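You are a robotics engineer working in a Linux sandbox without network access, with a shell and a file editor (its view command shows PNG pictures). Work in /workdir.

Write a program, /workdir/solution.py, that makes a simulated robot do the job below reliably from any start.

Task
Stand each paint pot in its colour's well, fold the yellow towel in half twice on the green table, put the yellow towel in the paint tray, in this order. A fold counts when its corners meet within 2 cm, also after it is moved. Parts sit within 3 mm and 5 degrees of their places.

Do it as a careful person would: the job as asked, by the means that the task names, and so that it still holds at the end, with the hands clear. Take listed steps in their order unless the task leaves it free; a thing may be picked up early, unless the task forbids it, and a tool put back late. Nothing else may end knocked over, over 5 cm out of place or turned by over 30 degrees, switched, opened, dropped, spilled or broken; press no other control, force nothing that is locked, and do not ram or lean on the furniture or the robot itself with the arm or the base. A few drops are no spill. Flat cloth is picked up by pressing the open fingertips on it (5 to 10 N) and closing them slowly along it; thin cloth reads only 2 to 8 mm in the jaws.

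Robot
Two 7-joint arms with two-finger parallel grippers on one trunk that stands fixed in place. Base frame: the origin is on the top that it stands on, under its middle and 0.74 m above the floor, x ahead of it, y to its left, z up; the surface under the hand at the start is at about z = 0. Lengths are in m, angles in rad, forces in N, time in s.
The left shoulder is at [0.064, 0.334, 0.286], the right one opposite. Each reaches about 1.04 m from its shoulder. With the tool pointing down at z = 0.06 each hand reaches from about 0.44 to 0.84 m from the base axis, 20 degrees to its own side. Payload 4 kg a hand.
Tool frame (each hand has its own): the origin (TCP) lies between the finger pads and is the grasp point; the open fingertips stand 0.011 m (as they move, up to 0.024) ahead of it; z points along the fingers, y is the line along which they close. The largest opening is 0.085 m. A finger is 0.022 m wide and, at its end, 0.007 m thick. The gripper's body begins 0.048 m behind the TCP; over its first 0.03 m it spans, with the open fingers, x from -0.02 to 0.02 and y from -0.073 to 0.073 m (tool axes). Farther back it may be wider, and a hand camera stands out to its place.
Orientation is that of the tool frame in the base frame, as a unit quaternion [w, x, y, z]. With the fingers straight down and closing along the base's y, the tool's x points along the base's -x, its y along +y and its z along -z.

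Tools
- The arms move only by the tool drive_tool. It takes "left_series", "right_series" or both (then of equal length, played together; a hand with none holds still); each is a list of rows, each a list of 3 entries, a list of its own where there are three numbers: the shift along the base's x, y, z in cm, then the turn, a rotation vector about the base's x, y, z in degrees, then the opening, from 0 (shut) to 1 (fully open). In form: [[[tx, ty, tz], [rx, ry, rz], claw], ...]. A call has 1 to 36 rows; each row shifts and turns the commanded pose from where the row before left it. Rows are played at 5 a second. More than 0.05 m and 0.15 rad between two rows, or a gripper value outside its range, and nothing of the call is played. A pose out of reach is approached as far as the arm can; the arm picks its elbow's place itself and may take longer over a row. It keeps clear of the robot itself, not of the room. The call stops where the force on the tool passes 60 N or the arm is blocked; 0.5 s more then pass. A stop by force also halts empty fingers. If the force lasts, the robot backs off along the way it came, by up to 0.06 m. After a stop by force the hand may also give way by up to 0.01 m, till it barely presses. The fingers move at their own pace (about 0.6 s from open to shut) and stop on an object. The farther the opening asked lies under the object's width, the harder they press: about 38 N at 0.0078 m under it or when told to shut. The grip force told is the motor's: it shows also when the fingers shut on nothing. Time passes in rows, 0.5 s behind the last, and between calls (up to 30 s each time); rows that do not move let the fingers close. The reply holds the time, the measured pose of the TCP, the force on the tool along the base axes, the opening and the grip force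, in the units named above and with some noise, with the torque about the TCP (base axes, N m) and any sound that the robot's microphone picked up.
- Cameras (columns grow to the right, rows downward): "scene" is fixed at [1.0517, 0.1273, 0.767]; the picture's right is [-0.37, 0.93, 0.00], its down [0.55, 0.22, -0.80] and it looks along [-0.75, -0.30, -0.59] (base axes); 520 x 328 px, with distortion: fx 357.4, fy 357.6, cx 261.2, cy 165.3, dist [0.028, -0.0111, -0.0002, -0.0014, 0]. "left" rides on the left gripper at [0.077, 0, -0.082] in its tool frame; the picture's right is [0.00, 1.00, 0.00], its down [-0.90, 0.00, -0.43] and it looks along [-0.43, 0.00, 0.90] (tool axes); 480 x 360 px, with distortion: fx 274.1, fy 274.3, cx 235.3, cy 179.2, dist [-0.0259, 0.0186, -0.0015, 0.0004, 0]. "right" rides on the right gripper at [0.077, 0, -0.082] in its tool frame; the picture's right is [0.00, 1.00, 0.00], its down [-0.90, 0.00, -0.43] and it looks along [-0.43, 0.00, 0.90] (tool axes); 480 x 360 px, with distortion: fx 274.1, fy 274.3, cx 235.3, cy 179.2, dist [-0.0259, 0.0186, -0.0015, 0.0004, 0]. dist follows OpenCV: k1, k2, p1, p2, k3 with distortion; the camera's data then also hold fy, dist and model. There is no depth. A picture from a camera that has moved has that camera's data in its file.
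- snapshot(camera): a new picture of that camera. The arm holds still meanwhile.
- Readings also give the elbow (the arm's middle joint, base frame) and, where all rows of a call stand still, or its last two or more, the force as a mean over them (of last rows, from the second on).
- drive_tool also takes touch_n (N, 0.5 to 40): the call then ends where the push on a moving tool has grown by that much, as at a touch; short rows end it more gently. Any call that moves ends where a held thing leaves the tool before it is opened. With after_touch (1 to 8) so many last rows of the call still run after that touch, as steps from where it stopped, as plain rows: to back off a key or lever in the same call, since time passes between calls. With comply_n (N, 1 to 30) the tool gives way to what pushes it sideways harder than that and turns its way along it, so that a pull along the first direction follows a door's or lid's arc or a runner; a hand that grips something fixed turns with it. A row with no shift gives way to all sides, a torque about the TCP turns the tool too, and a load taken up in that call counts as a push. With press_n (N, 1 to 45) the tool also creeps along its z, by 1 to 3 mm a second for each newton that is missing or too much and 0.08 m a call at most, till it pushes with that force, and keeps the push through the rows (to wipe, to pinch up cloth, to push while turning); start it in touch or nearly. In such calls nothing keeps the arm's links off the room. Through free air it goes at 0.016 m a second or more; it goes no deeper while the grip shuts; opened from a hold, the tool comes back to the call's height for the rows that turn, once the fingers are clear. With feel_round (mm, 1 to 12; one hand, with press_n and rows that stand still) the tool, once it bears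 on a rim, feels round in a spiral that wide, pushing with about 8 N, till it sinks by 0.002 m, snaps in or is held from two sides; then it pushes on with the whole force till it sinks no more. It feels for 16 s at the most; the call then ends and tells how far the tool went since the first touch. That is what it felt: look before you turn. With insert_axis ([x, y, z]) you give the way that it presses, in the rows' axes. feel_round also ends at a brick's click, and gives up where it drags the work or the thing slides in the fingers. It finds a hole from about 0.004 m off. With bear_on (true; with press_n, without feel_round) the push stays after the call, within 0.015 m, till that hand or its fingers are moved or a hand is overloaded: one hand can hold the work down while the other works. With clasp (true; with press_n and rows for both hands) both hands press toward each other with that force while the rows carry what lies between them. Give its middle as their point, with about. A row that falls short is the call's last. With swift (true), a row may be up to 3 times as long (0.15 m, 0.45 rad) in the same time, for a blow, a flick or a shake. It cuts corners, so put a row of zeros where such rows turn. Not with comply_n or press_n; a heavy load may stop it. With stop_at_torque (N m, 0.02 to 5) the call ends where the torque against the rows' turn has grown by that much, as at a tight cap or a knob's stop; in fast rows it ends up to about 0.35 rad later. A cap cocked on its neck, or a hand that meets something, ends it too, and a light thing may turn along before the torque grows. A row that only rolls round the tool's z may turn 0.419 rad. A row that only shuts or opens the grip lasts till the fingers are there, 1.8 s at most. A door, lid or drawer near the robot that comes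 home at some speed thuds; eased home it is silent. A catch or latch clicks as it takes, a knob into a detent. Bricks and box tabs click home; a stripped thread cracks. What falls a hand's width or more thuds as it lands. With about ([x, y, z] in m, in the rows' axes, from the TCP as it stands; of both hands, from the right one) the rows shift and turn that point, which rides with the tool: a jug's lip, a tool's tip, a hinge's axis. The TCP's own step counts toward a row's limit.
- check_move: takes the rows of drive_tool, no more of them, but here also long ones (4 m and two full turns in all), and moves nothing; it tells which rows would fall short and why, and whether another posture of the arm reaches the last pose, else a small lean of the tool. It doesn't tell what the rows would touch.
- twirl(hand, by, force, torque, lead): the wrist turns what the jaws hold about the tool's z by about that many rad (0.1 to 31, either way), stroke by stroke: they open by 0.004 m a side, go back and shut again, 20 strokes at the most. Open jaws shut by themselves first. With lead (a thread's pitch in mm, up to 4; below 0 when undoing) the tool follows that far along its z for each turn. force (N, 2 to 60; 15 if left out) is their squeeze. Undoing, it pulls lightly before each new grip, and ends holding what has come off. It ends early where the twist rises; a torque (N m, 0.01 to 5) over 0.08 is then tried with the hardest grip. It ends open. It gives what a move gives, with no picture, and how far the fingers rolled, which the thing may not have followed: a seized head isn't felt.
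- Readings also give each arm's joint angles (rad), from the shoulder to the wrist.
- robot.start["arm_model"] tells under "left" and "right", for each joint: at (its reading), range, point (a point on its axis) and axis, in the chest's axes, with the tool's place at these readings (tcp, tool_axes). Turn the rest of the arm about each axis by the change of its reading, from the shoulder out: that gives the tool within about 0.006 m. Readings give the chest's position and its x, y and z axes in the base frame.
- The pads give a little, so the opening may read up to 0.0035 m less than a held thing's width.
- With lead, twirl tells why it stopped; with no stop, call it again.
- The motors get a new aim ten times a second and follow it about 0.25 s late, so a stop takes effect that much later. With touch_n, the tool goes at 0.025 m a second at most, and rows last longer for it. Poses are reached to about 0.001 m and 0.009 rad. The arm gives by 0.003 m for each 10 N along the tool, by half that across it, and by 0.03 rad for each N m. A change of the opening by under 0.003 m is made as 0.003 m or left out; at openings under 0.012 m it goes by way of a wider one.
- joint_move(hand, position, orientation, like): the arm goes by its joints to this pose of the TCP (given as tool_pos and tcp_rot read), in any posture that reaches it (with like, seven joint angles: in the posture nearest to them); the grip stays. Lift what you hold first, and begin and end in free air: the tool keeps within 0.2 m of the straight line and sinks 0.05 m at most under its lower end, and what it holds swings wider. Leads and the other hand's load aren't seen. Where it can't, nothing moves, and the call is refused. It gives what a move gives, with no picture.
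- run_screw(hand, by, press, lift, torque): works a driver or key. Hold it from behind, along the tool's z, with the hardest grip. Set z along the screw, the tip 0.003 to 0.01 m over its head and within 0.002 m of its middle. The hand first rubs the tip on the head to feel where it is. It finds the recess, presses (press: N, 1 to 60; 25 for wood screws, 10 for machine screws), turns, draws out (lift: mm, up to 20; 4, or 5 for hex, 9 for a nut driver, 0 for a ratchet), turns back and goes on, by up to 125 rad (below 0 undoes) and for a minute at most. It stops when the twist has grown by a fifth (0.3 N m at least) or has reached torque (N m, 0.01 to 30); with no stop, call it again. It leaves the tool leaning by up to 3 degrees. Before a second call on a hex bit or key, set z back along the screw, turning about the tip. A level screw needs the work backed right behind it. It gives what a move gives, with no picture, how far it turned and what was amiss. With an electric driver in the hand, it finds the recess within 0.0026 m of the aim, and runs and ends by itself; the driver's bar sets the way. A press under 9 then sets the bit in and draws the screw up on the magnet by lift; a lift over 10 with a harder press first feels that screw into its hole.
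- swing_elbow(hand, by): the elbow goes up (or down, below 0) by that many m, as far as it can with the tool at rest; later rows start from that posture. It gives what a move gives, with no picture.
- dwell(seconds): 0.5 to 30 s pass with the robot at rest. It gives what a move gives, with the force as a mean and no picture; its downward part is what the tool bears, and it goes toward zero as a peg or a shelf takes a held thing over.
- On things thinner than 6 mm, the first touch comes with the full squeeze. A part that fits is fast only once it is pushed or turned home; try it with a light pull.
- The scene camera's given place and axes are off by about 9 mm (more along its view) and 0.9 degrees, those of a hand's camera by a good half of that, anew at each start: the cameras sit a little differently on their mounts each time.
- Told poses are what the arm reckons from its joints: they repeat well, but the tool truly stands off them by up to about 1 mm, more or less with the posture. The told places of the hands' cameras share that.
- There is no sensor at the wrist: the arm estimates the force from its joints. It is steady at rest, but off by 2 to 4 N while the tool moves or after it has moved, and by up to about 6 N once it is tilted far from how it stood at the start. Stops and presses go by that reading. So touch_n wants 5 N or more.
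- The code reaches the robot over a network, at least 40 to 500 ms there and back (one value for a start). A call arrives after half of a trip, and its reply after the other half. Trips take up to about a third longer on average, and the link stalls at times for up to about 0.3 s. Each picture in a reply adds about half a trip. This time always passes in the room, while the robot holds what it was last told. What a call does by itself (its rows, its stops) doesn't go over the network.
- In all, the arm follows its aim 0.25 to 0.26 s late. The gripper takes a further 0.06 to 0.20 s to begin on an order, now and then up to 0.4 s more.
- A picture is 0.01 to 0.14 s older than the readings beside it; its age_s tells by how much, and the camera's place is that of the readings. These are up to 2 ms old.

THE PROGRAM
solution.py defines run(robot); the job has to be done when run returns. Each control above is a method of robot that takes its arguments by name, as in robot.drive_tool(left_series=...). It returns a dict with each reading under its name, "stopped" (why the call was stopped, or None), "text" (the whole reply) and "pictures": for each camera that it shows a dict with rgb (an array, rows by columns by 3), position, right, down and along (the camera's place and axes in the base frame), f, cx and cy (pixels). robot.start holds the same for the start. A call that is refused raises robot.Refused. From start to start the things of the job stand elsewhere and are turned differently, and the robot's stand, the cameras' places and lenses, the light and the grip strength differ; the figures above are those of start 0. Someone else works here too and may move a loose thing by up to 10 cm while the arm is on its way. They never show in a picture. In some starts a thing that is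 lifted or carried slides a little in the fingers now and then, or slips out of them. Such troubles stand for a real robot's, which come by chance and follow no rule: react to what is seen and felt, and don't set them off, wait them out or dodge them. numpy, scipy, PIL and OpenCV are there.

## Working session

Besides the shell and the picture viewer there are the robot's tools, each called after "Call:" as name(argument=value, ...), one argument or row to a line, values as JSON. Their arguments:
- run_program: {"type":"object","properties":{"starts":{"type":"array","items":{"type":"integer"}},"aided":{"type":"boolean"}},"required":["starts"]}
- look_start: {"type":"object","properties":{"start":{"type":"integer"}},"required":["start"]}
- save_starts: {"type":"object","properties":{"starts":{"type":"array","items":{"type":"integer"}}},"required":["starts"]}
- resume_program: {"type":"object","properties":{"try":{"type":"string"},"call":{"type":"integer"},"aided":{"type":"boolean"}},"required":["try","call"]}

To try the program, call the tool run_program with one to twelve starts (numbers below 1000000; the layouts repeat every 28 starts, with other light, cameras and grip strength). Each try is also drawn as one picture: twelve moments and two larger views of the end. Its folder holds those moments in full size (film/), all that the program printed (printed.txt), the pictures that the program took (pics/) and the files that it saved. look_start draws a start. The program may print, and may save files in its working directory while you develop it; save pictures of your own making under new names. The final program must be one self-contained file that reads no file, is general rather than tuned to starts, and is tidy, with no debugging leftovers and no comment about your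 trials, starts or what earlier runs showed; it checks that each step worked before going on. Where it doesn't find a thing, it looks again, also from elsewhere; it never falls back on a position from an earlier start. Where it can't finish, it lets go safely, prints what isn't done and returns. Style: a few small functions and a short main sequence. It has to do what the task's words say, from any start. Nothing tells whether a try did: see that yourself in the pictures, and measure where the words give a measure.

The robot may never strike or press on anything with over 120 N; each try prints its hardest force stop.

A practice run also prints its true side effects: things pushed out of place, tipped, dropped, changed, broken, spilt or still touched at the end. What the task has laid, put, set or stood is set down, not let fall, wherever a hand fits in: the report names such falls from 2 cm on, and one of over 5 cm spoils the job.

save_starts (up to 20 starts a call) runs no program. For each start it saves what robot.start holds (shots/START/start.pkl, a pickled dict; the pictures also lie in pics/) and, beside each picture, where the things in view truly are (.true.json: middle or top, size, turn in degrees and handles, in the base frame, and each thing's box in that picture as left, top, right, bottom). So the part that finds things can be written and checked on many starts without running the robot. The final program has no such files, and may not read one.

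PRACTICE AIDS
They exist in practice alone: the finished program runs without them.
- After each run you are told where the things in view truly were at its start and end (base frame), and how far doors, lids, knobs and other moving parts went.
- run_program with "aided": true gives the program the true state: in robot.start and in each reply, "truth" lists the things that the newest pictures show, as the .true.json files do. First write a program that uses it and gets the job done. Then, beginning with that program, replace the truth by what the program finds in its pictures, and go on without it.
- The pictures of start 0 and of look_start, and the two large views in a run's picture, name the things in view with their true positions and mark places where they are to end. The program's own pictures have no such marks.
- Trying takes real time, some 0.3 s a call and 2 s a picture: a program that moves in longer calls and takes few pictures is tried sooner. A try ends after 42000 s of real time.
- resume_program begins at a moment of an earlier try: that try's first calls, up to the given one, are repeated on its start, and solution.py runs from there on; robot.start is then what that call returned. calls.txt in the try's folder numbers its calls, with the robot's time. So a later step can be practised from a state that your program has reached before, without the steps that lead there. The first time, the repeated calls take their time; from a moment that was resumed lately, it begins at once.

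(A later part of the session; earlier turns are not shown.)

View /workdir/viz/a.png

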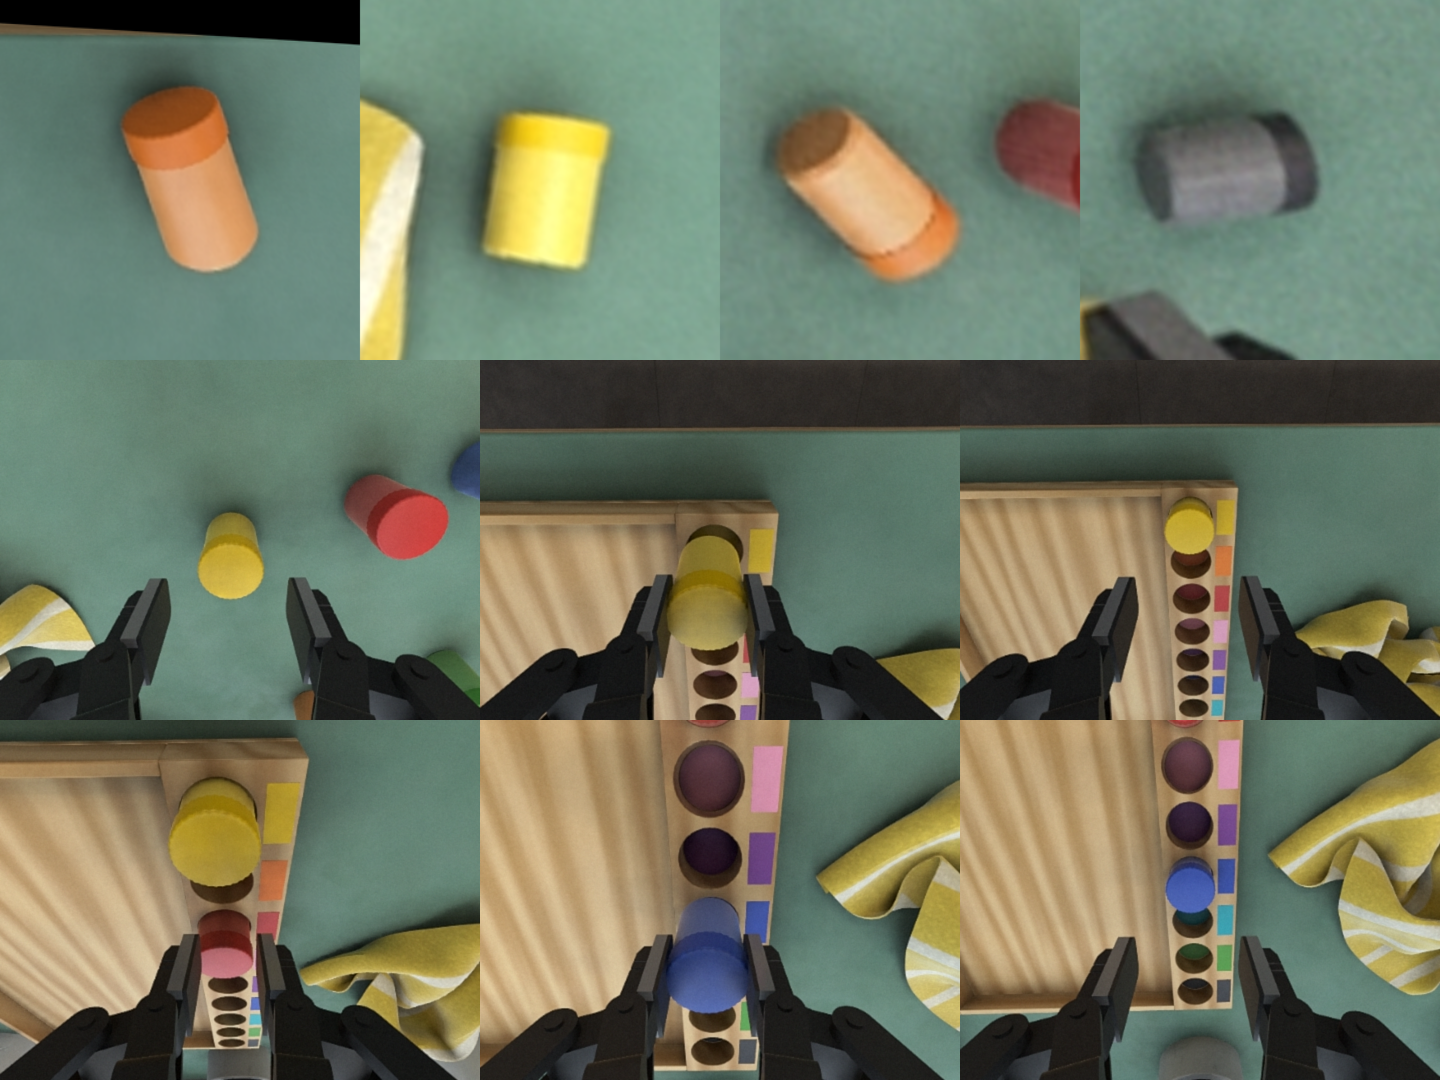

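```bash
cd /workdir; ls; ls dev; ls runs 2>/dev/null | head -100
```

```text
dev
pics
runs
shots
solution.py
start0
viz
base0.py
base1.py
common.py
common2.py
common3.py
devlog.py
exp1.py
exp10.py
exp2.py
exp3.py
exp4.py
exp5.py
exp6.py
exp7.py
exp8.py
exp9.py
fake.py
fake10.py
fake6.py
fake7.py
fake8.py
fake9.py
p1_motion.py
p1_old.py
pinchlog.py
viz.py
003_start12
004_start0
005_start15
005_start19
005_start24
005_start3
006_start1
006_start15
006_start17
006_start21
006_start23
006_start24
006_start3
006_start9
007_start127
007_start15
007_start155
007_start183
007_start211
007_start239
007_start267
007_start295
007_start323
007_start43
007_start71
007_start99
008_start127
008_start15
008_start155
008_start183
008_start211
008_start239
008_start267
008_start295
008_start323
008_start43
008_start71
008_start99
009_start127
009_start15
009_start155
009_start183
009_start211
009_start239
009_start267
009_start295
009_start323
009_start43
009_start71
009_start99
010_start15
011_start43
012_start1
012_start15
012_start2
012_start24
012_start29
012_start30
012_start37
012_start43
012_start52
012_start57
012_start71
012_start9
013_start1
013_start10
013_start14
013_start15
013_start24
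013_start27
013_start3
013_start5
013_start9
014_start1
014_start10
014_start14
014_start15
014_start22
014_start24
014_start25
014_start27
014_start3
014_start5
014_start8
014_start9
015_start1
015_start10
015_start14
015_start15
015_start22
015_start24
015_start25
015_start27
015_start3
015_start5
015_start8
015_start9
```

```bash
cd /workdir/dev; cat p1_motion.py
```

```text
"""Stand the paint pots in their wells, fold the towel twice and lay it in the tray."""
import cv2
import numpy as np
from scipy import ndimage
from scipy.optimize import least_squares, linear_sum_assignment
from scipy.spatial.transform import Rotation

# A pose is [x, y, z, yaw, tilt, roll] in m and degrees. At yaw 0 the fingers close along the base's y and
# the camera is on the -x side; tilt leans the hand about the closing line (below 0: camera up), roll across it.

HANDS = ("left", "right")
SHOULDER = {"left": np.array([0.06, 0.33, 0.286]), "right": np.array([0.06, -0.33, 0.286])}
UPPER_ARM, FOREARM, HAND_LENGTH = 0.4208, 0.3143, 0.3095
FULL_GAP, TIP = 0.085, 0.024
TRAVEL_Z = 0.16


class GiveUp(Exception):
    """A step cannot be finished."""


# ---------------------------------------------------------------- small geometry

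def wrap(degrees):
    return (degrees + 180.0) % 360.0 - 180.0


def unit(v):
    return v / np.maximum(np.linalg.norm(v, axis=-1, keepdims=True), 1e-9)


def heading(v):
    return np.degrees(np.arctan2(v[..., 1], v[..., 0]))


def direction(degrees):
    return np.stack([np.cos(np.radians(degrees)), np.sin(np.radians(degrees))], -1)


def left_of(v):
    return np.stack([-v[..., 1], v[..., 0]], -1)


def distance(a, b):
    return np.linalg.norm(np.asarray(a) - np.asarray(b), axis=-1)


def pose_at(xy, z, yaw, tilt=0.0, roll=0.0):
    return np.array([xy[0], xy[1], z, yaw, tilt, roll], float)


def at_height(pose, z):
    return pose_at(pose, z, *pose[3:])


def tool_axes(poses):
    """Rotation matrices whose columns are the tool's x, y and z."""
    turns = Rotation.from_euler("ZYX", np.reshape(poses[..., 3:], (-1, 3)), degrees=True)
    return turns.as_matrix().reshape(poses.shape[:-1] + (3, 3)) * [-1, 1, -1]


def tool_angles(axes, near):
    """Yaw, tilt and roll of a tool frame, with the yaw in the same turn as near."""
    angles = Rotation.from_matrix(axes * [-1, 1, -1]).as_euler("ZYX", degrees=True)
    angles[..., 0] = near + wrap(angles[..., 0] - near)
    return angles


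def finger_length(opening):
    """How far the fingertips stand ahead of the TCP; they swing back as they open."""
    return TIP - 0.053 * (1 - np.sqrt(1 - np.clip(0.746 * np.asarray(opening) - 0.088, 0, 1) ** 2))


def with_tips_at(poses, opening=0.0):
    """The poses that bring the fingertips, not the TCP, to the given places."""
    poses = np.array(poses, float)
    poses[..., :3] -= finger_length(opening) * tool_axes(poses)[..., 2]
    return poses


# ---------------------------------------------------------------- the arms' reach and room

def balls_along(a, b, count, radius):
    """Balls [x, y, z, r] on the line from a to b."""
    a, b = np.asarray(a, float)[..., None, :], np.asarray(b, float)[..., None, :]
    centres = a + (b - a) * np.linspace(0, 1, count)[:, None]
    return np.concatenate([centres, np.full(centres.shape[:-1] + (1,), radius)], -1)


TRUNK = np.vstack([balls_along([-0.008, 0, 0.1], [-0.17, 0, 0.9], 22, 0.028),
                   balls_along([-0.09, 0, 0.082], [0.04, 0, 0.082], 6, 0.034), [[0, 0, 0.02, 0.052]]]
                  + [balls_along(s * [1, 1, 0], s - [0, 0, 0.1], 6, 0.05) for s in SHOULDER.values()]
                  + [balls_along(s - [0, 0, 0.05], s, 2, 0.062) for s in SHOULDER.values()])


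def hand_balls(opening):
    """The hand in its tool frame: six balls for the fingers, then body, cameras and wrist."""
    half = opening * FULL_GAP / 2
    sides = [[0, half + 0.003, 0.013, 0.011], [0, half + 0.009, -0.01, 0.013], [0, half + 0.014, -0.036, 0.018],
             [0, 0.045, -0.07, 0.028], [0.06, 0.025, -0.17, 0.03]]
    middle = [[0.085, 0, -0.092, 0.028], [0, 0, -0.09, 0.04], [0, 0, -0.14, 0.047], [0, 0, -0.19, 0.047],
              [0, 0, -0.25, 0.05], [0, 0, -HAND_LENGTH, 0.06]]
    return np.array([[x, s * y, z, r] for x, y, z, r in sides for s in (1, -1)] + middle)


def posture(hand, poses):
    """Elbow, wrist and the least angle (degrees) that a joint has to spare, with the elbow up."""
    axes = tool_axes(poses)
    wrist = poses[..., :3] - HAND_LENGTH * axes[..., 2]
    reach = wrist - SHOULDER[hand]
    span = np.linalg.norm(reach, axis=-1)
    outward = unit(reach * [1, 1, 0])
    lift = np.arcsin(reach[..., 2] / span) + np.arccos(
        np.clip((UPPER_ARM ** 2 + span ** 2 - FOREARM ** 2) / (2 * UPPER_ARM * span), -1, 1))
    elbow = SHOULDER[hand] + UPPER_ARM * (np.cos(lift)[..., None] * outward + np.sin(lift)[..., None] * [0, 0, 1])
    forearm = unit(wrist - elbow)
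    hinge = unit(np.cross(forearm, axes[..., 2]))

    def angle(a, b):
        return np.degrees(np.arccos(np.clip(np.sum(a * b, -1), -1, 1)))

    elbow_bend, wrist_bend = angle(unit(elbow - SHOULDER[hand]), forearm), angle(forearm, axes[..., 2])
    spare = [143 - elbow_bend, elbow_bend - 20, 114 - wrist_bend, wrist_bend - 12,
             166 - angle(hinge, -axes[..., 1]), 120 - angle(hinge, np.cross([0, 0, 1], outward)),
             165 - np.abs(heading(outward))]
    return elbow, wrist, np.min(spare, 0)


def arm_balls(hand, poses, opening, elbow=None):
    """Balls that cover the hand (first 16), the forearm (5) and the upper arm (5)."""
    planned_elbow, wrist, _ = posture(hand, poses)
    elbow = planned_elbow if elbow is None else elbow
    local = hand_balls(opening)
    centres = poses[..., None, :3] + np.einsum("...ij,kj->...ki", tool_axes(poses), local[:, :3])
    radii = np.broadcast_to(local[:, 3:], centres.shape[:-1] + (1,))
    return np.concatenate([np.concatenate([centres, radii], -1),
                           balls_along(wrist + 0.2 * (elbow - wrist), elbow, 5, 0.055),
                           balls_along(elbow + 0.15 * (SHOULDER[hand] - elbow),
                                       elbow + 0.85 * (SHOULDER[hand] - elbow), 5, 0.055)], -2)


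def ball_gap(a, b):
    """The least gap between two sets of balls."""
    gaps = distance(a[..., :, None, :3], b[..., None, :, :3]) - a[..., :, None, 3] - b[..., None, :, 3]
    return gaps.min((-1, -2), initial=1.0)


class Rectangle:
    """A level rectangle: its middle, the heading of its own x and its half sizes."""

    def __init__(self, middle, yaw, half):
        self.middle, self.yaw, self.half = np.array(middle, float), float(yaw), np.array(half, float)
        self.axes = np.array([direction(self.yaw), direction(self.yaw + 90.0)])

    def local(self, xy):
        return (np.asarray(xy)[..., :2] - self.middle) @ self.axes.T

    def world(self, local):
        return self.middle + np.asarray(local) @ self.axes

    def corners(self):
        return self.world(self.half * [[-1, -1], [1, -1], [1, 1], [-1, 1]])

    def depth(self, xy):
        """How far inside the points lie; below 0 outside."""
        return (self.half - np.abs(self.local(xy))).min(-1)


class Arms:
    """Moves the hands, and keeps them off the trunk, each other, the wall and the things on the table."""

    def __init__(self, robot):
        self.robot = robot
        self.reading = dict(robot.start)
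        self.opening = {hand: min(1.0, self.gap(hand) / FULL_GAP) for hand in HANDS}
        self.table = None
        self.things = {}
        self.random = np.random.default_rng(0)

    def gap(self, hand):
        return self.reading[hand + "_finger_gap"]

    def pose(self, hand):
        """Where the hand is; its yaw is counted so that it follows the last joint without a jump."""
        w, x, y, z = self.reading[hand + "_tcp_rot"]
        axes, position = Rotation.from_quat([x, y, z, w]).as_matrix(), np.array(self.reading[hand + "_tool_pos"])
        last_joint = np.degrees(self.reading[hand + "_joint angles"][6]) * (1 if hand == "right" else -1)
        bearing = heading(position - HAND_LENGTH * axes[:, 2] - SHOULDER[hand])
        return np.r_[position, tool_angles(axes, bearing + 180 + last_joint)]

    def tips(self, hand):
        pose = self.pose(hand)
        return pose[:3] + finger_length(self.opening[hand]) * tool_axes(pose)[:, 2]

    @staticmethod
    def bearing(hand, poses):
        return heading(poses[..., :3] - HAND_LENGTH * tool_axes(poses)[..., 2] - SHOULDER[hand])

    def unwound(self, hand, pose):
        """The same pose with the yaw that the last joint can take."""
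        middle = self.bearing(hand, pose) + 180
        return pose_at(pose, pose[2], middle + wrap(pose[3] - middle), *pose[4:])

    def room(self, hand, poses, opening=None, ignore=(), other=None):
        """For each pose the least clearance in m; a joint near its end counts 1 mm a degree.

        other gives the other hand's poses; by default it stays where it is, with False it is left out."""
        poses = np.atleast_2d(poses)
        balls = arm_balls(hand, poses, self.opening[hand] if opening is None else opening)
        gaps = [posture(hand, poses)[2] / 1000, ball_gap(balls[:, :21], TRUNK) - 0.005,
                ball_gap(balls[:, :14], balls[:, 21:]), (balls[:, 6:, 2] - balls[:, 6:, 3]).min(1) - 0.012]
        partner = other_hand(hand)
        if other is None:
            elbow = np.array(self.reading[partner + "_elbow"])
            gaps.append(ball_gap(balls, arm_balls(partner, self.pose(partner), self.opening[partner], elbow)) - 0.02)
        elif other is not False:
            gaps.append(ball_gap(balls, arm_balls(partner, np.atleast_2d(other), self.opening[partner])) - 0.01)
        things = [b for name, b in self.things.items() if name not in ignore]
        if things:
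            gaps.append(ball_gap(balls[:, :16], np.vstack(things)))
        if self.table is not None:
            sill = np.where(balls[..., 2] - balls[..., 3] < 0.14, 0.045, 0.005)
            local = self.table.local(balls)
            gaps.append((local[..., 0] + self.table.half[0] - balls[..., 3] - sill).min(1))
            gaps.append((self.table.half[1] + 0.25 - np.abs(local[..., 1])).min(1))
        self.gaps = gaps
        return np.min(gaps, 0)

    def line(self, start, goal, count):
        return start + (goal - start) * np.linspace(0, 1, count + 1)[1:, None]

    def arc(self, hand, start, goal):
        """Poses from start to goal that swing about the arm's own foot."""
        ends = np.array([start, goal])
        offset = ends[:, :2] - SHOULDER[hand][:2]
        ends[:, 0], ends[:, 1] = np.linalg.norm(offset, axis=1), heading(offset)
        change = np.abs(ends[1] - ends[0])
        length = np.linalg.norm([change[0], change[2], np.radians(change[1]) * ends[:, 0].max()])
        poses = self.line(ends[0], ends[1], int(max(length / 0.048, np.linalg.norm(change[3:]) / 7.5)) + 1)
        poses[:, :2] = SHOULDER[hand][:2] + poses[:, :1] * direction(poses[:, 1])
        return poses

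    def route(self, hand, goal, lowest=TRAVEL_Z):
        """A clear way to goal: up, round about at a safe height, and down."""
        start, goal = self.pose(hand), self.unwound(hand, goal)
        first, last = at_height(start, max(start[2], lowest)), at_height(goal, max(goal[2], lowest))
        rise = self.line(start, first, int(np.ceil((first[2] - start[2]) / 0.048)))
        fall = self.line(last, goal, int(np.ceil((last[2] - goal[2]) / 0.048)))
        allowed = min(0.0, self.room(hand, np.array([start, first, last])).min() - 0.003)
        found = []
        for attempt in range(400):
            vias = [self.via(hand, first, last, lowest) for _ in range((attempt > 0) + (attempt > 60))]
            stops = [first] + vias + [last]
            path = np.vstack([self.arc(hand, a, b) for a, b in zip(stops, stops[1:])])
            if self.room(hand, path).min() >= allowed:
                found.append(path)
                if attempt == 0 or len(found) == 6:
                    break
        return np.vstack([rise, min(found, key=len), fall]) if found else None

    def via(self, hand, start, goal, lowest):
        pose = start + (goal - start) * self.random.uniform(0.05, 0.95)
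        swing = heading(pose[:2] - SHOULDER[hand][:2]) + self.random.normal(0, 20)
        xy = SHOULDER[hand][:2] + self.random.uniform(0.15, 0.55) * direction(swing)
        return self.unwound(hand, pose_at(xy, self.random.uniform(lowest, 0.4), pose[3] + self.random.normal(0, 30),
                                          *pose[4:] * self.random.uniform()))

    def play(self, paths, openings=None, **options):
        """Drives the hands through lists of poses, a row for each; returns why it stopped, if it did."""
        count = max(len(path) for path in paths.values())
        series, stopped = {}, None
        for hand, path in paths.items():
            path = np.vstack([self.pose(hand), path] + [path[-1:]] * (count - len(path)))
            grips = np.broadcast_to((openings or {}).get(hand, self.opening[hand]), count)
            turns = Rotation.from_matrix(tool_axes(path))
            shifts, turns = 100 * np.diff(path[:, :3], axis=0), (turns[1:] * turns[:-1].inv()).as_rotvec(degrees=True)
            series[hand] = [[shift.round(3).tolist(), turn.round(3).tolist(), float(grip)]
                            for shift, turn, grip in zip(shifts, turns, grips)]
        for row in range(0, count, 36):
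            reply = self.robot.drive_tool(**{h + "_series": s[row:row + 36] for h, s in series.items()}, **options)
            self.reading.update(reply)
            self.opening.update({hand: rows[row:row + 36][-1][2] for hand, rows in series.items()})
            stopped = reply["stopped"] or next((key for key in reply if "out of reach" in key), None)
            if stopped:
                break
        return stopped

    def straight(self, stops, step=0.045):
        """Rows along straight lines through each hand's stops, the hands keeping time with each other."""
        chains = {h: np.array([self.pose(h)] + [self.unwound(h, p) for p in poses]) for h, poses in stops.items()}
        changes = np.abs([np.diff(chain, axis=0) for chain in chains.values()])
        counts = np.maximum(np.linalg.norm(changes[..., :3], axis=-1) / step,
                            changes[..., 3:].sum(-1) / 8.4).max(0).astype(int) + 1
        return {hand: np.vstack([self.line(a, b, n) for a, b, n in zip(chain, chain[1:], counts)])
                for hand, chain in chains.items()}

    def leaning(self, hand, tips, yaw):
        """The fingertips at a place, the hand leaning along its arm no more than the joints need."""
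        leans = np.array(sorted(range(-48, 61, 3), key=abs))
        hinge = np.r_[-left_of(unit(tips[:2] - SHOULDER[hand][:2])), 0]
        axes = Rotation.from_rotvec(leans[:, None] * hinge, degrees=True).as_matrix() @ tool_axes(pose_at(tips, 0, yaw))
        poses = with_tips_at(np.c_[np.tile(tips, (len(leans), 1)), tool_angles(axes, yaw)])
        return poses[np.argmax(np.minimum(posture(hand, poses)[2], 8))]

    def pair_room(self, paths):
        return min(self.room(h, path, other=paths.get(other_hand(h))).min() for h, path in paths.items())

    def pair_route(self, goals):
        """A clear way for both hands, which hold the same cloth and so must not part much."""
        starts = {hand: self.pose(hand) for hand in HANDS}
        leash = max(distance(*[ends[hand][:3] for hand in HANDS]) for ends in (starts, goals)) + 0.01
        allowed = min(0.0, self.pair_room({hand: pose[None] for hand, pose in starts.items()}) - 0.002)
        for attempt in range(300):
            stops, spread = {}, min(attempt / 40, 1.0)
            for hand, start in starts.items():
                goal = self.unwound(hand, goals[hand])
                via = start + (goal - start) * (0.5 + spread * self.random.uniform(-0.5, 0.5, 6))
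                via += spread * self.random.normal(0, [0.03, 0.03, 0, 15, 10, 10])
                stops[hand] = [at_height(start, start[2] + 0.04), at_height(via, max(via[2], 0.12)), goal]
            paths = self.straight(stops)
            if distance(*[paths[hand][:, :3] for hand in HANDS]).max() <= leash and self.pair_room(paths) >= allowed:
                return paths
        return None

    def move(self, hand, *stops, step=0.045, opening=None, **options):
        return self.play(self.straight({hand: stops}, step), None if opening is None else {hand: opening}, **options)

    def grip(self, openings):
        return self.play(self.straight({hand: [self.pose(hand)] for hand in openings}), openings)

    def travel(self, hand, goal, opening=None, lowest=TRAVEL_Z):
        path = self.route(hand, goal, lowest)
        if path is None:
            return "no clear way"
        return self.play({hand: path}, None if opening is None else {hand: opening})

    def rest_pose(self, hand):
        """Out of the other arm's way, to its own side."""
        side = 1 if hand == "left" else -1
        poses = np.array([pose_at(SHOULDER[hand][:2] + reach * direction(side * swing), 0.28, side * swing + 180)
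                          for swing in (65, 50, 35, 20, 5) for reach in (0.33, 0.27)])
        return poses[np.argmax(self.room(hand, poses, other=False) > 0.004)]

    def rest(self, hand):
        if distance(self.pose(hand)[:3], self.rest_pose(hand)[:3]) > 0.05:
            self.travel(hand, self.rest_pose(hand))


def other_hand(hand):
    return HANDS[1 - HANDS.index(hand)]
```

```bash
cd /workdir/dev; cat devlog.py; cat common.py; cat viz.py
```

```text
# ---------------------------------------------------------------- DEV ONLY
import os, time, pickle, re, traceback
np.set_printoptions(precision=4,suppress=True,linewidth=200)
_T0=time.time()
try: START=int(re.search(r'start(\d+)',os.getcwd()).group(1))
except Exception: START=-1
def log(*a):
    with open('log.txt','a') as f: print(*a,file=f)
class Spy:
    """logs every call and keeps pictures with the truth"""
    def __init__(s,robot):
        s._r=robot; s.start=robot.start; s.Refused=robot.Refused; s.truth=robot.start.get('truth'); s.n=0; s.last=dict(robot.start); s.tag=''
    def __getattr__(s,name):
        def call(**kw):
            rep=getattr(s._r,name)(**kw); s.n+=1
            if rep.get('truth'): s.truth=rep['truth']
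            s.last.update({k:v for k,v in rep.items() if k not in('pictures','truth')})
            if name=='snapshot':
                p=rep['pictures'][kw['camera']]
                pickle.dump(dict(pic={k:v for k,v in p.items() if k!='rgb'},png=cv2.imencode('.png',p['rgb'][:,:,::-1])[1],truth=rep.get('truth'),reading={k:v for k,v in s.last.items() if k not in ('pictures','truth','arm_model')},camera=kw['camera'],tag=s.tag),open('s%03d_%s.pkl'%(s.n,kw['camera']),'wb'))
                log('[%d] snap'%s.n,kw['camera'],s.tag)
            elif name=='drive_tool':
                for h in HANDS:
                    if h+'_series' in kw:
                        log('[%d] t=%.1f r=%.0f'%(s.n,rep['clock'],time.time()-_T0),h[0].upper(),len(kw[h+'_series']),{k:v for k,v in kw.items() if 'series' not in k} or '',rep[h+'_tool_pos'],'F',rep[h+'_force'],'gap',rep[h+'_finger_gap'],'q',np.round(rep[h+'_joint angles'],1).tolist(),(rep['stopped'] or '')[:110],[str(v)[:120] for k,v in rep.items() if 'reach' in k or 'sound' in k or 'micro' in k] or '')
            return rep
        return call
    def thing(s,name):
        t=[t for t in s.truth if t['name']==name and 'centre' in t]
        return t[0] if t else None
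    def show(s,label=''):
        t=s.thing('yellow towel')
        if t is None: log('TOWEL not in view'); return None
        c=np.array(t['own_corners'])
        log('TOWEL',label,c.tolist(),'open',t['lies_open'],'top',t['top_z'],'sides',np.round([np.linalg.norm(c[i]-c[(i+1)%4]) for i in range(4)],3),'diag',np.round([np.linalg.norm(c[0]-c[2]),np.linalg.norm(c[1]-c[3])],3),{k:v for k,v in t.items() if k not in('name','own_corners','lies_open','top_z','box','corners')})
        return c
def true_world(arms,truth):
    tr=[t for t in truth if t['name']=='paint tray' and 'centre' in t][0]
    tray=Rectangle(tr['centre'][:2],tr['yaw']-90,[0.175,0.136])
    arms.table=Rectangle(tray.world([-0.135,-0.31]),tray.yaw,[0.34,0.59])
    for t in truth:
        if 'pot' in t['name']: arms.things[t['name']]=balls_along(t['centre'][:2]+[0.012],t['centre'][:2]+[0.033],2,0.02)
    return tray

SIDE={'left':1,'right':-1}
class Slip(Exception): pass
def snap(robot,c,tag=''):
    robot.tag=tag
    return robot.snapshot(camera=c)['pictures'][c]
def project(p,X):
    c=(X-p['position'])@np.array([p['right'],p['down'],p['along']]).T; n=c[...,:2]/np.maximum(c[...,2:],1e-3); r=(n**2).sum(-1,keepdims=True)
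    return n*(1+p['dist'][0]*r+p['dist'][1]*r*r)*[p['f'],p['fy']]+[p['cx'],p['cy']]
def outline(pic,arms,tray):
    g=np.mgrid[-0.34:0.34:0.002,-0.59:0.59:0.002].transpose(1,2,0); xy=arms.table.world(g)
    uv=project(pic,np.concatenate([xy,np.full(xy.shape[:2]+(1,),0.004)],-1)).astype(np.float32)
    im=np.log(cv2.remap(pic['rgb'],uv[...,0],uv[...,1],cv2.INTER_LINEAR).astype(float)+8); seen=(uv[...,0]>0)&(uv[...,0]<479)&(uv[...,1]>0)&(uv[...,1]<300)
    rg=im[...,0]-im[...,1]; gb=im[...,1]-im[...,2]; green=seen&(rg<-0.12); r0,b0=np.median(rg[green]),np.median(gb[green])
    ok=seen&(tray.depth(xy)<-0.012)&(rg-r0>0.2); yellow=ndimage.binary_opening(ok&(gb-b0>0.3),iterations=1)
    m=ok&ndimage.binary_dilation(yellow,iterations=8)&(yellow|(im[...,0]>np.median(im[...,0][green])))
    lab,n=ndimage.label(m)
    if n==0: raise GiveUp('no towel')
    m=ndimage.binary_fill_holes(lab==1+np.argmax(np.bincount(lab.ravel())[1:]))
    return xy[m]
def settle(robot,arms,hands=HANDS):
    for h in hands:
        plan=posture(h,arms.pose(h))[0]; el=np.array(arms.reading[h+'_elbow'])
        if distance(plan,el)>0.07:
            try: arms.reading.update(robot.swing_elbow(hand=h,by=float(max(plan[2]-el[2],0.01)))); log('swing',h,el,plan,arms.reading[h+'_elbow'],arms.reading['clock'],robot.last['text'][:150])
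            except robot.Refused as e: log('swing refused',h,el,plan,str(e)[:200])
def view_pose(arms,hand,xy,height,yaws=range(0,360,15)):
    best=None
    for tilt in (12,0,-10):
      for yaw in yaws:
        R=tool_axes(pose_at([0,0],0,yaw,tilt)); cam=R@[0.077,0,-0.082]; look=R@np.array([-np.sin(np.radians(16)),0,np.cos(np.radians(16))])
        c=np.r_[xy,0]-look*height/-look[2]
        pose=np.r_[c-cam,yaw,tilt,0]
        r=arms.room(hand,pose)[0]
        cost=abs(arms.unwound(hand,pose)[3]-arms.pose(hand)[3])/90+(12-tilt)/6
        if r>0.004 and (best is None or cost<best[0]): best=(cost,pose)
    return None if best is None else best[1]
def look(robot,arms,hand,xy,height,tag,yaws=(0,180,15,-15,165,195)):
    p=view_pose(arms,hand,xy,height,np.array(yaws)+arms.table.yaw)
    if p is None: p=view_pose(arms,hand,xy,height)
    if p is not None: log('look',arms.travel(hand,p,opening=1.0))
    pic=snap(robot,hand,tag); c=robot.show(tag)
    if c is None or c[:,2].min()<-0.5: raise GiveUp('lost')
    return c,pic
def tip_pose(xy,z,y,t,opening=0):
    return with_tips_at(pose_at(xy,z+0.011*abs(np.sin(np.radians(t))),y,t),opening)
def grasp_poses(arms,hand,xy,yaw,opening,free=0,other=False,tilts=(0,-10,10,-17,17,-24,24,-31,-38),camera=None):
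    out=[]
    for dy in np.arange(-free,free+1,10):
        for y in (yaw+dy,yaw+dy+180):
            for t in tilts:
                pose=tip_pose(xy,0.001,y,t,opening)
                ps=[at_height(pose,z) for z in (pose[2],0.07,0.125)]
                r=arms.room(hand,np.array(ps),opening,other=other).min()
                cost=abs(t)+abs(dy)*0.4+abs(wrap(y-arms.bearing(hand,pose)-180))*0.08
                if camera is not None and direction(y)@camera>0.1: cost+=30
                if r>0.004: out.append((cost,pose))
    return sorted(out,key=lambda a:a[0])
def pinch(robot,arms,hand,pose,opening,press=7,above=0.012):
    for attempt in range(3):
        stop=arms.travel(hand,at_height(pose,pose[2]+above),opening=opening,lowest=0.11); log('pinch',hand,pose,'op',opening,stop)
        if stop: raise Slip('no way')
        arms.move(hand,at_height(pose,pose[2]-0.016),step=0.01,touch_n=6)
        n=int(round(opening/0.11)); ops=np.r_[[opening]*4,np.linspace(opening,0,n+1)[1:],0]
        p=arms.pose(hand); path=np.array([p]*len(ops)); path[:,:3]-=(finger_length(ops)-finger_length(opening))[:,None]*tool_axes(p)[:,2]
        arms.play({hand:path},{hand:ops},press_n=press); g=arms.gap(hand); log('GAP',hand,round(opening,2),g); snap(robot,hand,'pinched')
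        if g>0.0013: return g
        opening=min(opening+0.12,1); arms.grip({hand:opening}); arms.move(hand,at_height(arms.pose(hand),0.05))
    raise Slip('empty')
def release(arms,hands,mode,opening=0.45,sweep=(0,0)):
    if mode=='press':
        for h in hands:
            p=arms.pose(h); arms.move(h,at_height(p,0.012),step=0.008,touch_n=6)
            ops=np.r_[0,0,0,np.linspace(0,opening,6)[1:]]; p=arms.pose(h); path=np.array([p]*len(ops)); path[:,:3]-=(finger_length(ops)-TIP)[:,None]*tool_axes(p)[:,2]
            arms.play({h:path},{h:ops},press_n=5)
    else: arms.grip({h:opening for h in hands})
    d=np.r_[sweep,0,0,0,0]
    arms.play(arms.straight({h:[arms.pose(h)+d+[0,0,0.002,0,0,0],at_height(arms.pose(h)+d,0.13)] for h in hands},0.03))
def both(arms,stops,step=0.04,**kw):
    paths=arms.straight(stops,step); r=arms.pair_room(paths)
    if r<0:
        for h,p in paths.items(): k=int(np.argmin(arms.room(h,p,other=paths.get(other_hand(h))))); log('TIGHT',h,k,len(p),p[k].round(2),np.round([np.broadcast_to(g,len(p))[k] for g in arms.gaps],3))
    if r<-0.02: raise Slip('tight')
    stop=arms.play(paths,**kw)
    if stop and ('touch_n' not in kw or 'held' in stop): raise Slip(stop)
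    return stop
def clear_pots(robot,arms,tray,edge):
    h='right'; P={n:b[0,:2] for n,b in arms.things.items()}
    for name in [n for n,p in P.items() if edge.local(p)[0]>-0.345 and abs(edge.local(p)[1])<0.29]:
        xy=P[name]; spots=[edge.world([u,v]) for v in(-0.36,-0.41) for u in(-0.05,-0.11,-0.17,-0.23,-0.29)]
        spot=max(spots,key=lambda s:min(0.075,min(distance(s,p) for p in P.values()))+min(0,arms.room(h,pose_at(s,0.05,180),ignore=list(P))[0]))
        for k in range(2):
            G=[pose_at(xy,0.05,y,t) for t in(0,-10,-20,-30) for y in range(0,360,15)]; r=arms.room(h,np.array(G),0.62,ignore=[name])
            g=G[np.argmax(np.minimum(r,0.006)-[abs(g[4])*1e-5+abs(g[3]-180)*1e-6 for g in G])]
            arms.travel(h,at_height(g,0.085),opening=0.62,lowest=0.1); snap(robot,'scene'); t=robot.thing(name)
            if t is None or distance(t['centre'][:2],xy)<0.005: break
            xy=np.array(t['centre'][:2])
        arms.move(h,g,step=0.02); arms.grip({h:0.3}); del arms.things[name]; P[name]=spot
        arms.travel(h,pose_at(spot,0.0505,180,g[4]),lowest=0.12); arms.grip({h:0.6}); arms.move(h,at_height(arms.pose(h),0.11))
    arms.things={}
def run(robot):
    try: run1(Spy(robot))
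    except GiveUp as e: log('GIVEUP',e); print(e)
    except Slip as e: log('SLIP',e); print(e)
import numpy as np, cv2, json, pickle
def load(path):
    p=json.load(open(path.replace('.png','.json'))); p={k:(np.array(v) if isinstance(v,list) else v) for k,v in p.items()}
    p['rgb']=cv2.imread(path)[:,:,::-1].copy(); return p
def proj(p,X):
    X=np.asarray(X,float).reshape(-1,3)
    R=np.array([p['right'],p['down'],p['along']]); c=(X-p['position'])@R.T
    K=np.array([[p['f'],0,p['cx']],[0,p['fy'],p['cy']],[0,0,1]])
    return cv2.projectPoints(c,np.zeros(3),np.zeros(3),K,p['dist'])[0].reshape(-1,2)
def ray(p,uv):
    K=np.array([[p['f'],0,p['cx']],[0,p['fy'],p['cy']],[0,0,1]])
    n=cv2.undistortPoints(np.array(uv,float).reshape(-1,1,2),K,p['dist']).reshape(-1,2)
    return np.c_[n,np.ones(len(n))]@np.array([p['right'],p['down'],p['along']])
def tri(obs):
    A=np.zeros((3,3));b=np.zeros(3)
    for p,uv in obs:
        d=ray(p,uv)[0];d/=np.linalg.norm(d);M=np.eye(3)-np.outer(d,d);A+=M;b+=M@p['position']
    return np.linalg.solve(A,b)
def grid(ims,n):
    h=max(i.shape[0] for i in ims);w=max(i.shape[1] for i in ims)
    ims=[cv2.copyMakeBorder(i,0,h-i.shape[0],0,w-i.shape[1],0) for i in ims]
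    while len(ims)%n: ims.append(np.zeros_like(ims[0]))
    return np.vstack([np.hstack(ims[i:i+n]) for i in range(0,len(ims),n)])
import glob,re
def snaps(d):
    out=[]
    for f in sorted(glob.glob(d+'/s[0-9]*.pkl')):
        s=pickle.load(open(f,'rb')); s['pic']['rgb']=cv2.imdecode(s['png'],1)[:,:,::-1].copy(); s['file']=f; out.append(s)
    return out
def towel(s):
    t=[t for t in (s['truth'] or []) if t['name']=='yellow towel']
    return t[0] if t else None
def marked(s,zoom=None,size=(384,288),mark=True):
    im=s['pic']['rgb'][:,:,::-1].copy(); t=towel(s)
    o=np.zeros(2);k=1.0
    if zoom and t is not None:
        c=proj(s['pic'],t['centre'])[0]; d=np.linalg.norm(np.array(t['centre'])-s['pic']['position']); w=zoom*s['pic']['f']/d
        k=size[0]/w; o=c-np.array(size)/2/k
    else: k=size[0]/im.shape[1]
    im=cv2.warpAffine(im,np.array([[k,0,-o[0]*k],[0,k,-o[1]*k]]),size,flags=cv2.INTER_CUBIC)
    if t is not None and mark:
        for i,uv in enumerate(proj(s['pic'],t['own_corners'])):
            if np.abs(uv).max()<5000: cv2.putText(im,str(i),tuple(np.int32((uv-o)*k+[-4,4])),0,0.45,(0,0,255),1)
    cv2.putText(im,re.search(r'start(\d+)',s['file']).group(1)+' '+s['file'].split('/')[-1][1:4]+' '+s['tag'],(3,14),0,0.5,(255,255,255),1)
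    return im
def ortho(pic,c,half=0.25,res=0.001,z=0.0):
    """top view, robot at the bottom (up=+x, left=+y)"""
    n=int(2*half/res); g=(np.arange(n)-n/2+0.5)*res
    X=np.stack([c[0]-g[:,None]+0*g[None],c[1]-g[None]+0*g[:,None],np.full((n,n),z)],-1)
    uv=proj(pic,X).reshape(n,n,2).astype(np.float32)
    return cv2.remap(pic['rgb'][:,:,::-1],uv[...,0],uv[...,1],cv2.INTER_CUBIC)
def omark(s,half=0.25,res=0.0013,c=None):
    t=towel(s); c=np.array(t['centre'][:2] if c is None else c); im=ortho(s['pic'],c,half,res).copy(); n=im.shape[0]
    for i,q in enumerate(t['own_corners']):
        p=(int(n/2-(q[1]-c[1])/res),int(n/2-(q[0]-c[0])/res)); cv2.circle(im,p,2,(0,0,255),-1); cv2.putText(im,str(i),(p[0]+3,p[1]-3),0,0.45,(0,0,255),1)
    cv2.putText(im,re.search(r'start(\d+)',s['file']).group(1)+' '+s['file'].split('/')[-1][1:4]+' '+s['tag'],(3,14),0,0.5,(255,255,255),1)
    return im
def pair_ortho(a,b,c=None,half=0.27,res=0.0017):
    """stitched top view of a two-camera survey"""
    mid=(np.array(a['reading']['left_tool_pos'])+np.array(a['reading']['right_tool_pos']))/2
    c=np.array([0.33,mid[1]]) if c is None else c
    A,B=ortho(a['pic'],c,half,res),ortho(b['pic'],c,half,res); n=A.shape[0]
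    im=np.hstack([A[:,:n//2],B[:,n//2:]]).copy(); t=towel(b) or towel(a)
    if t:
        for i,q in enumerate(t['own_corners']):
            p=(int(n/2-(q[1]-c[1])/res),int(n/2-(q[0]-c[0])/res)); cv2.circle(im,p,2,(0,0,255),-1); cv2.putText(im,str(i),(p[0]+3,p[1]-3),0,0.45,(0,0,255),1)
    cv2.putText(im,re.search(r'start(\d+)',a['file']).group(1)+' '+a['file'].split('/')[-1][1:4]+' '+a['tag'],(3,14),0,0.5,(255,255,255),1)
    return im
def surveys(d,tags):
    S=snaps(d); return [(a,b) for a,b in zip(S,S[1:]) if a['tag']==b['tag'] and a['tag'] in tags and a['camera']=='left' and b['camera']=='right']
```

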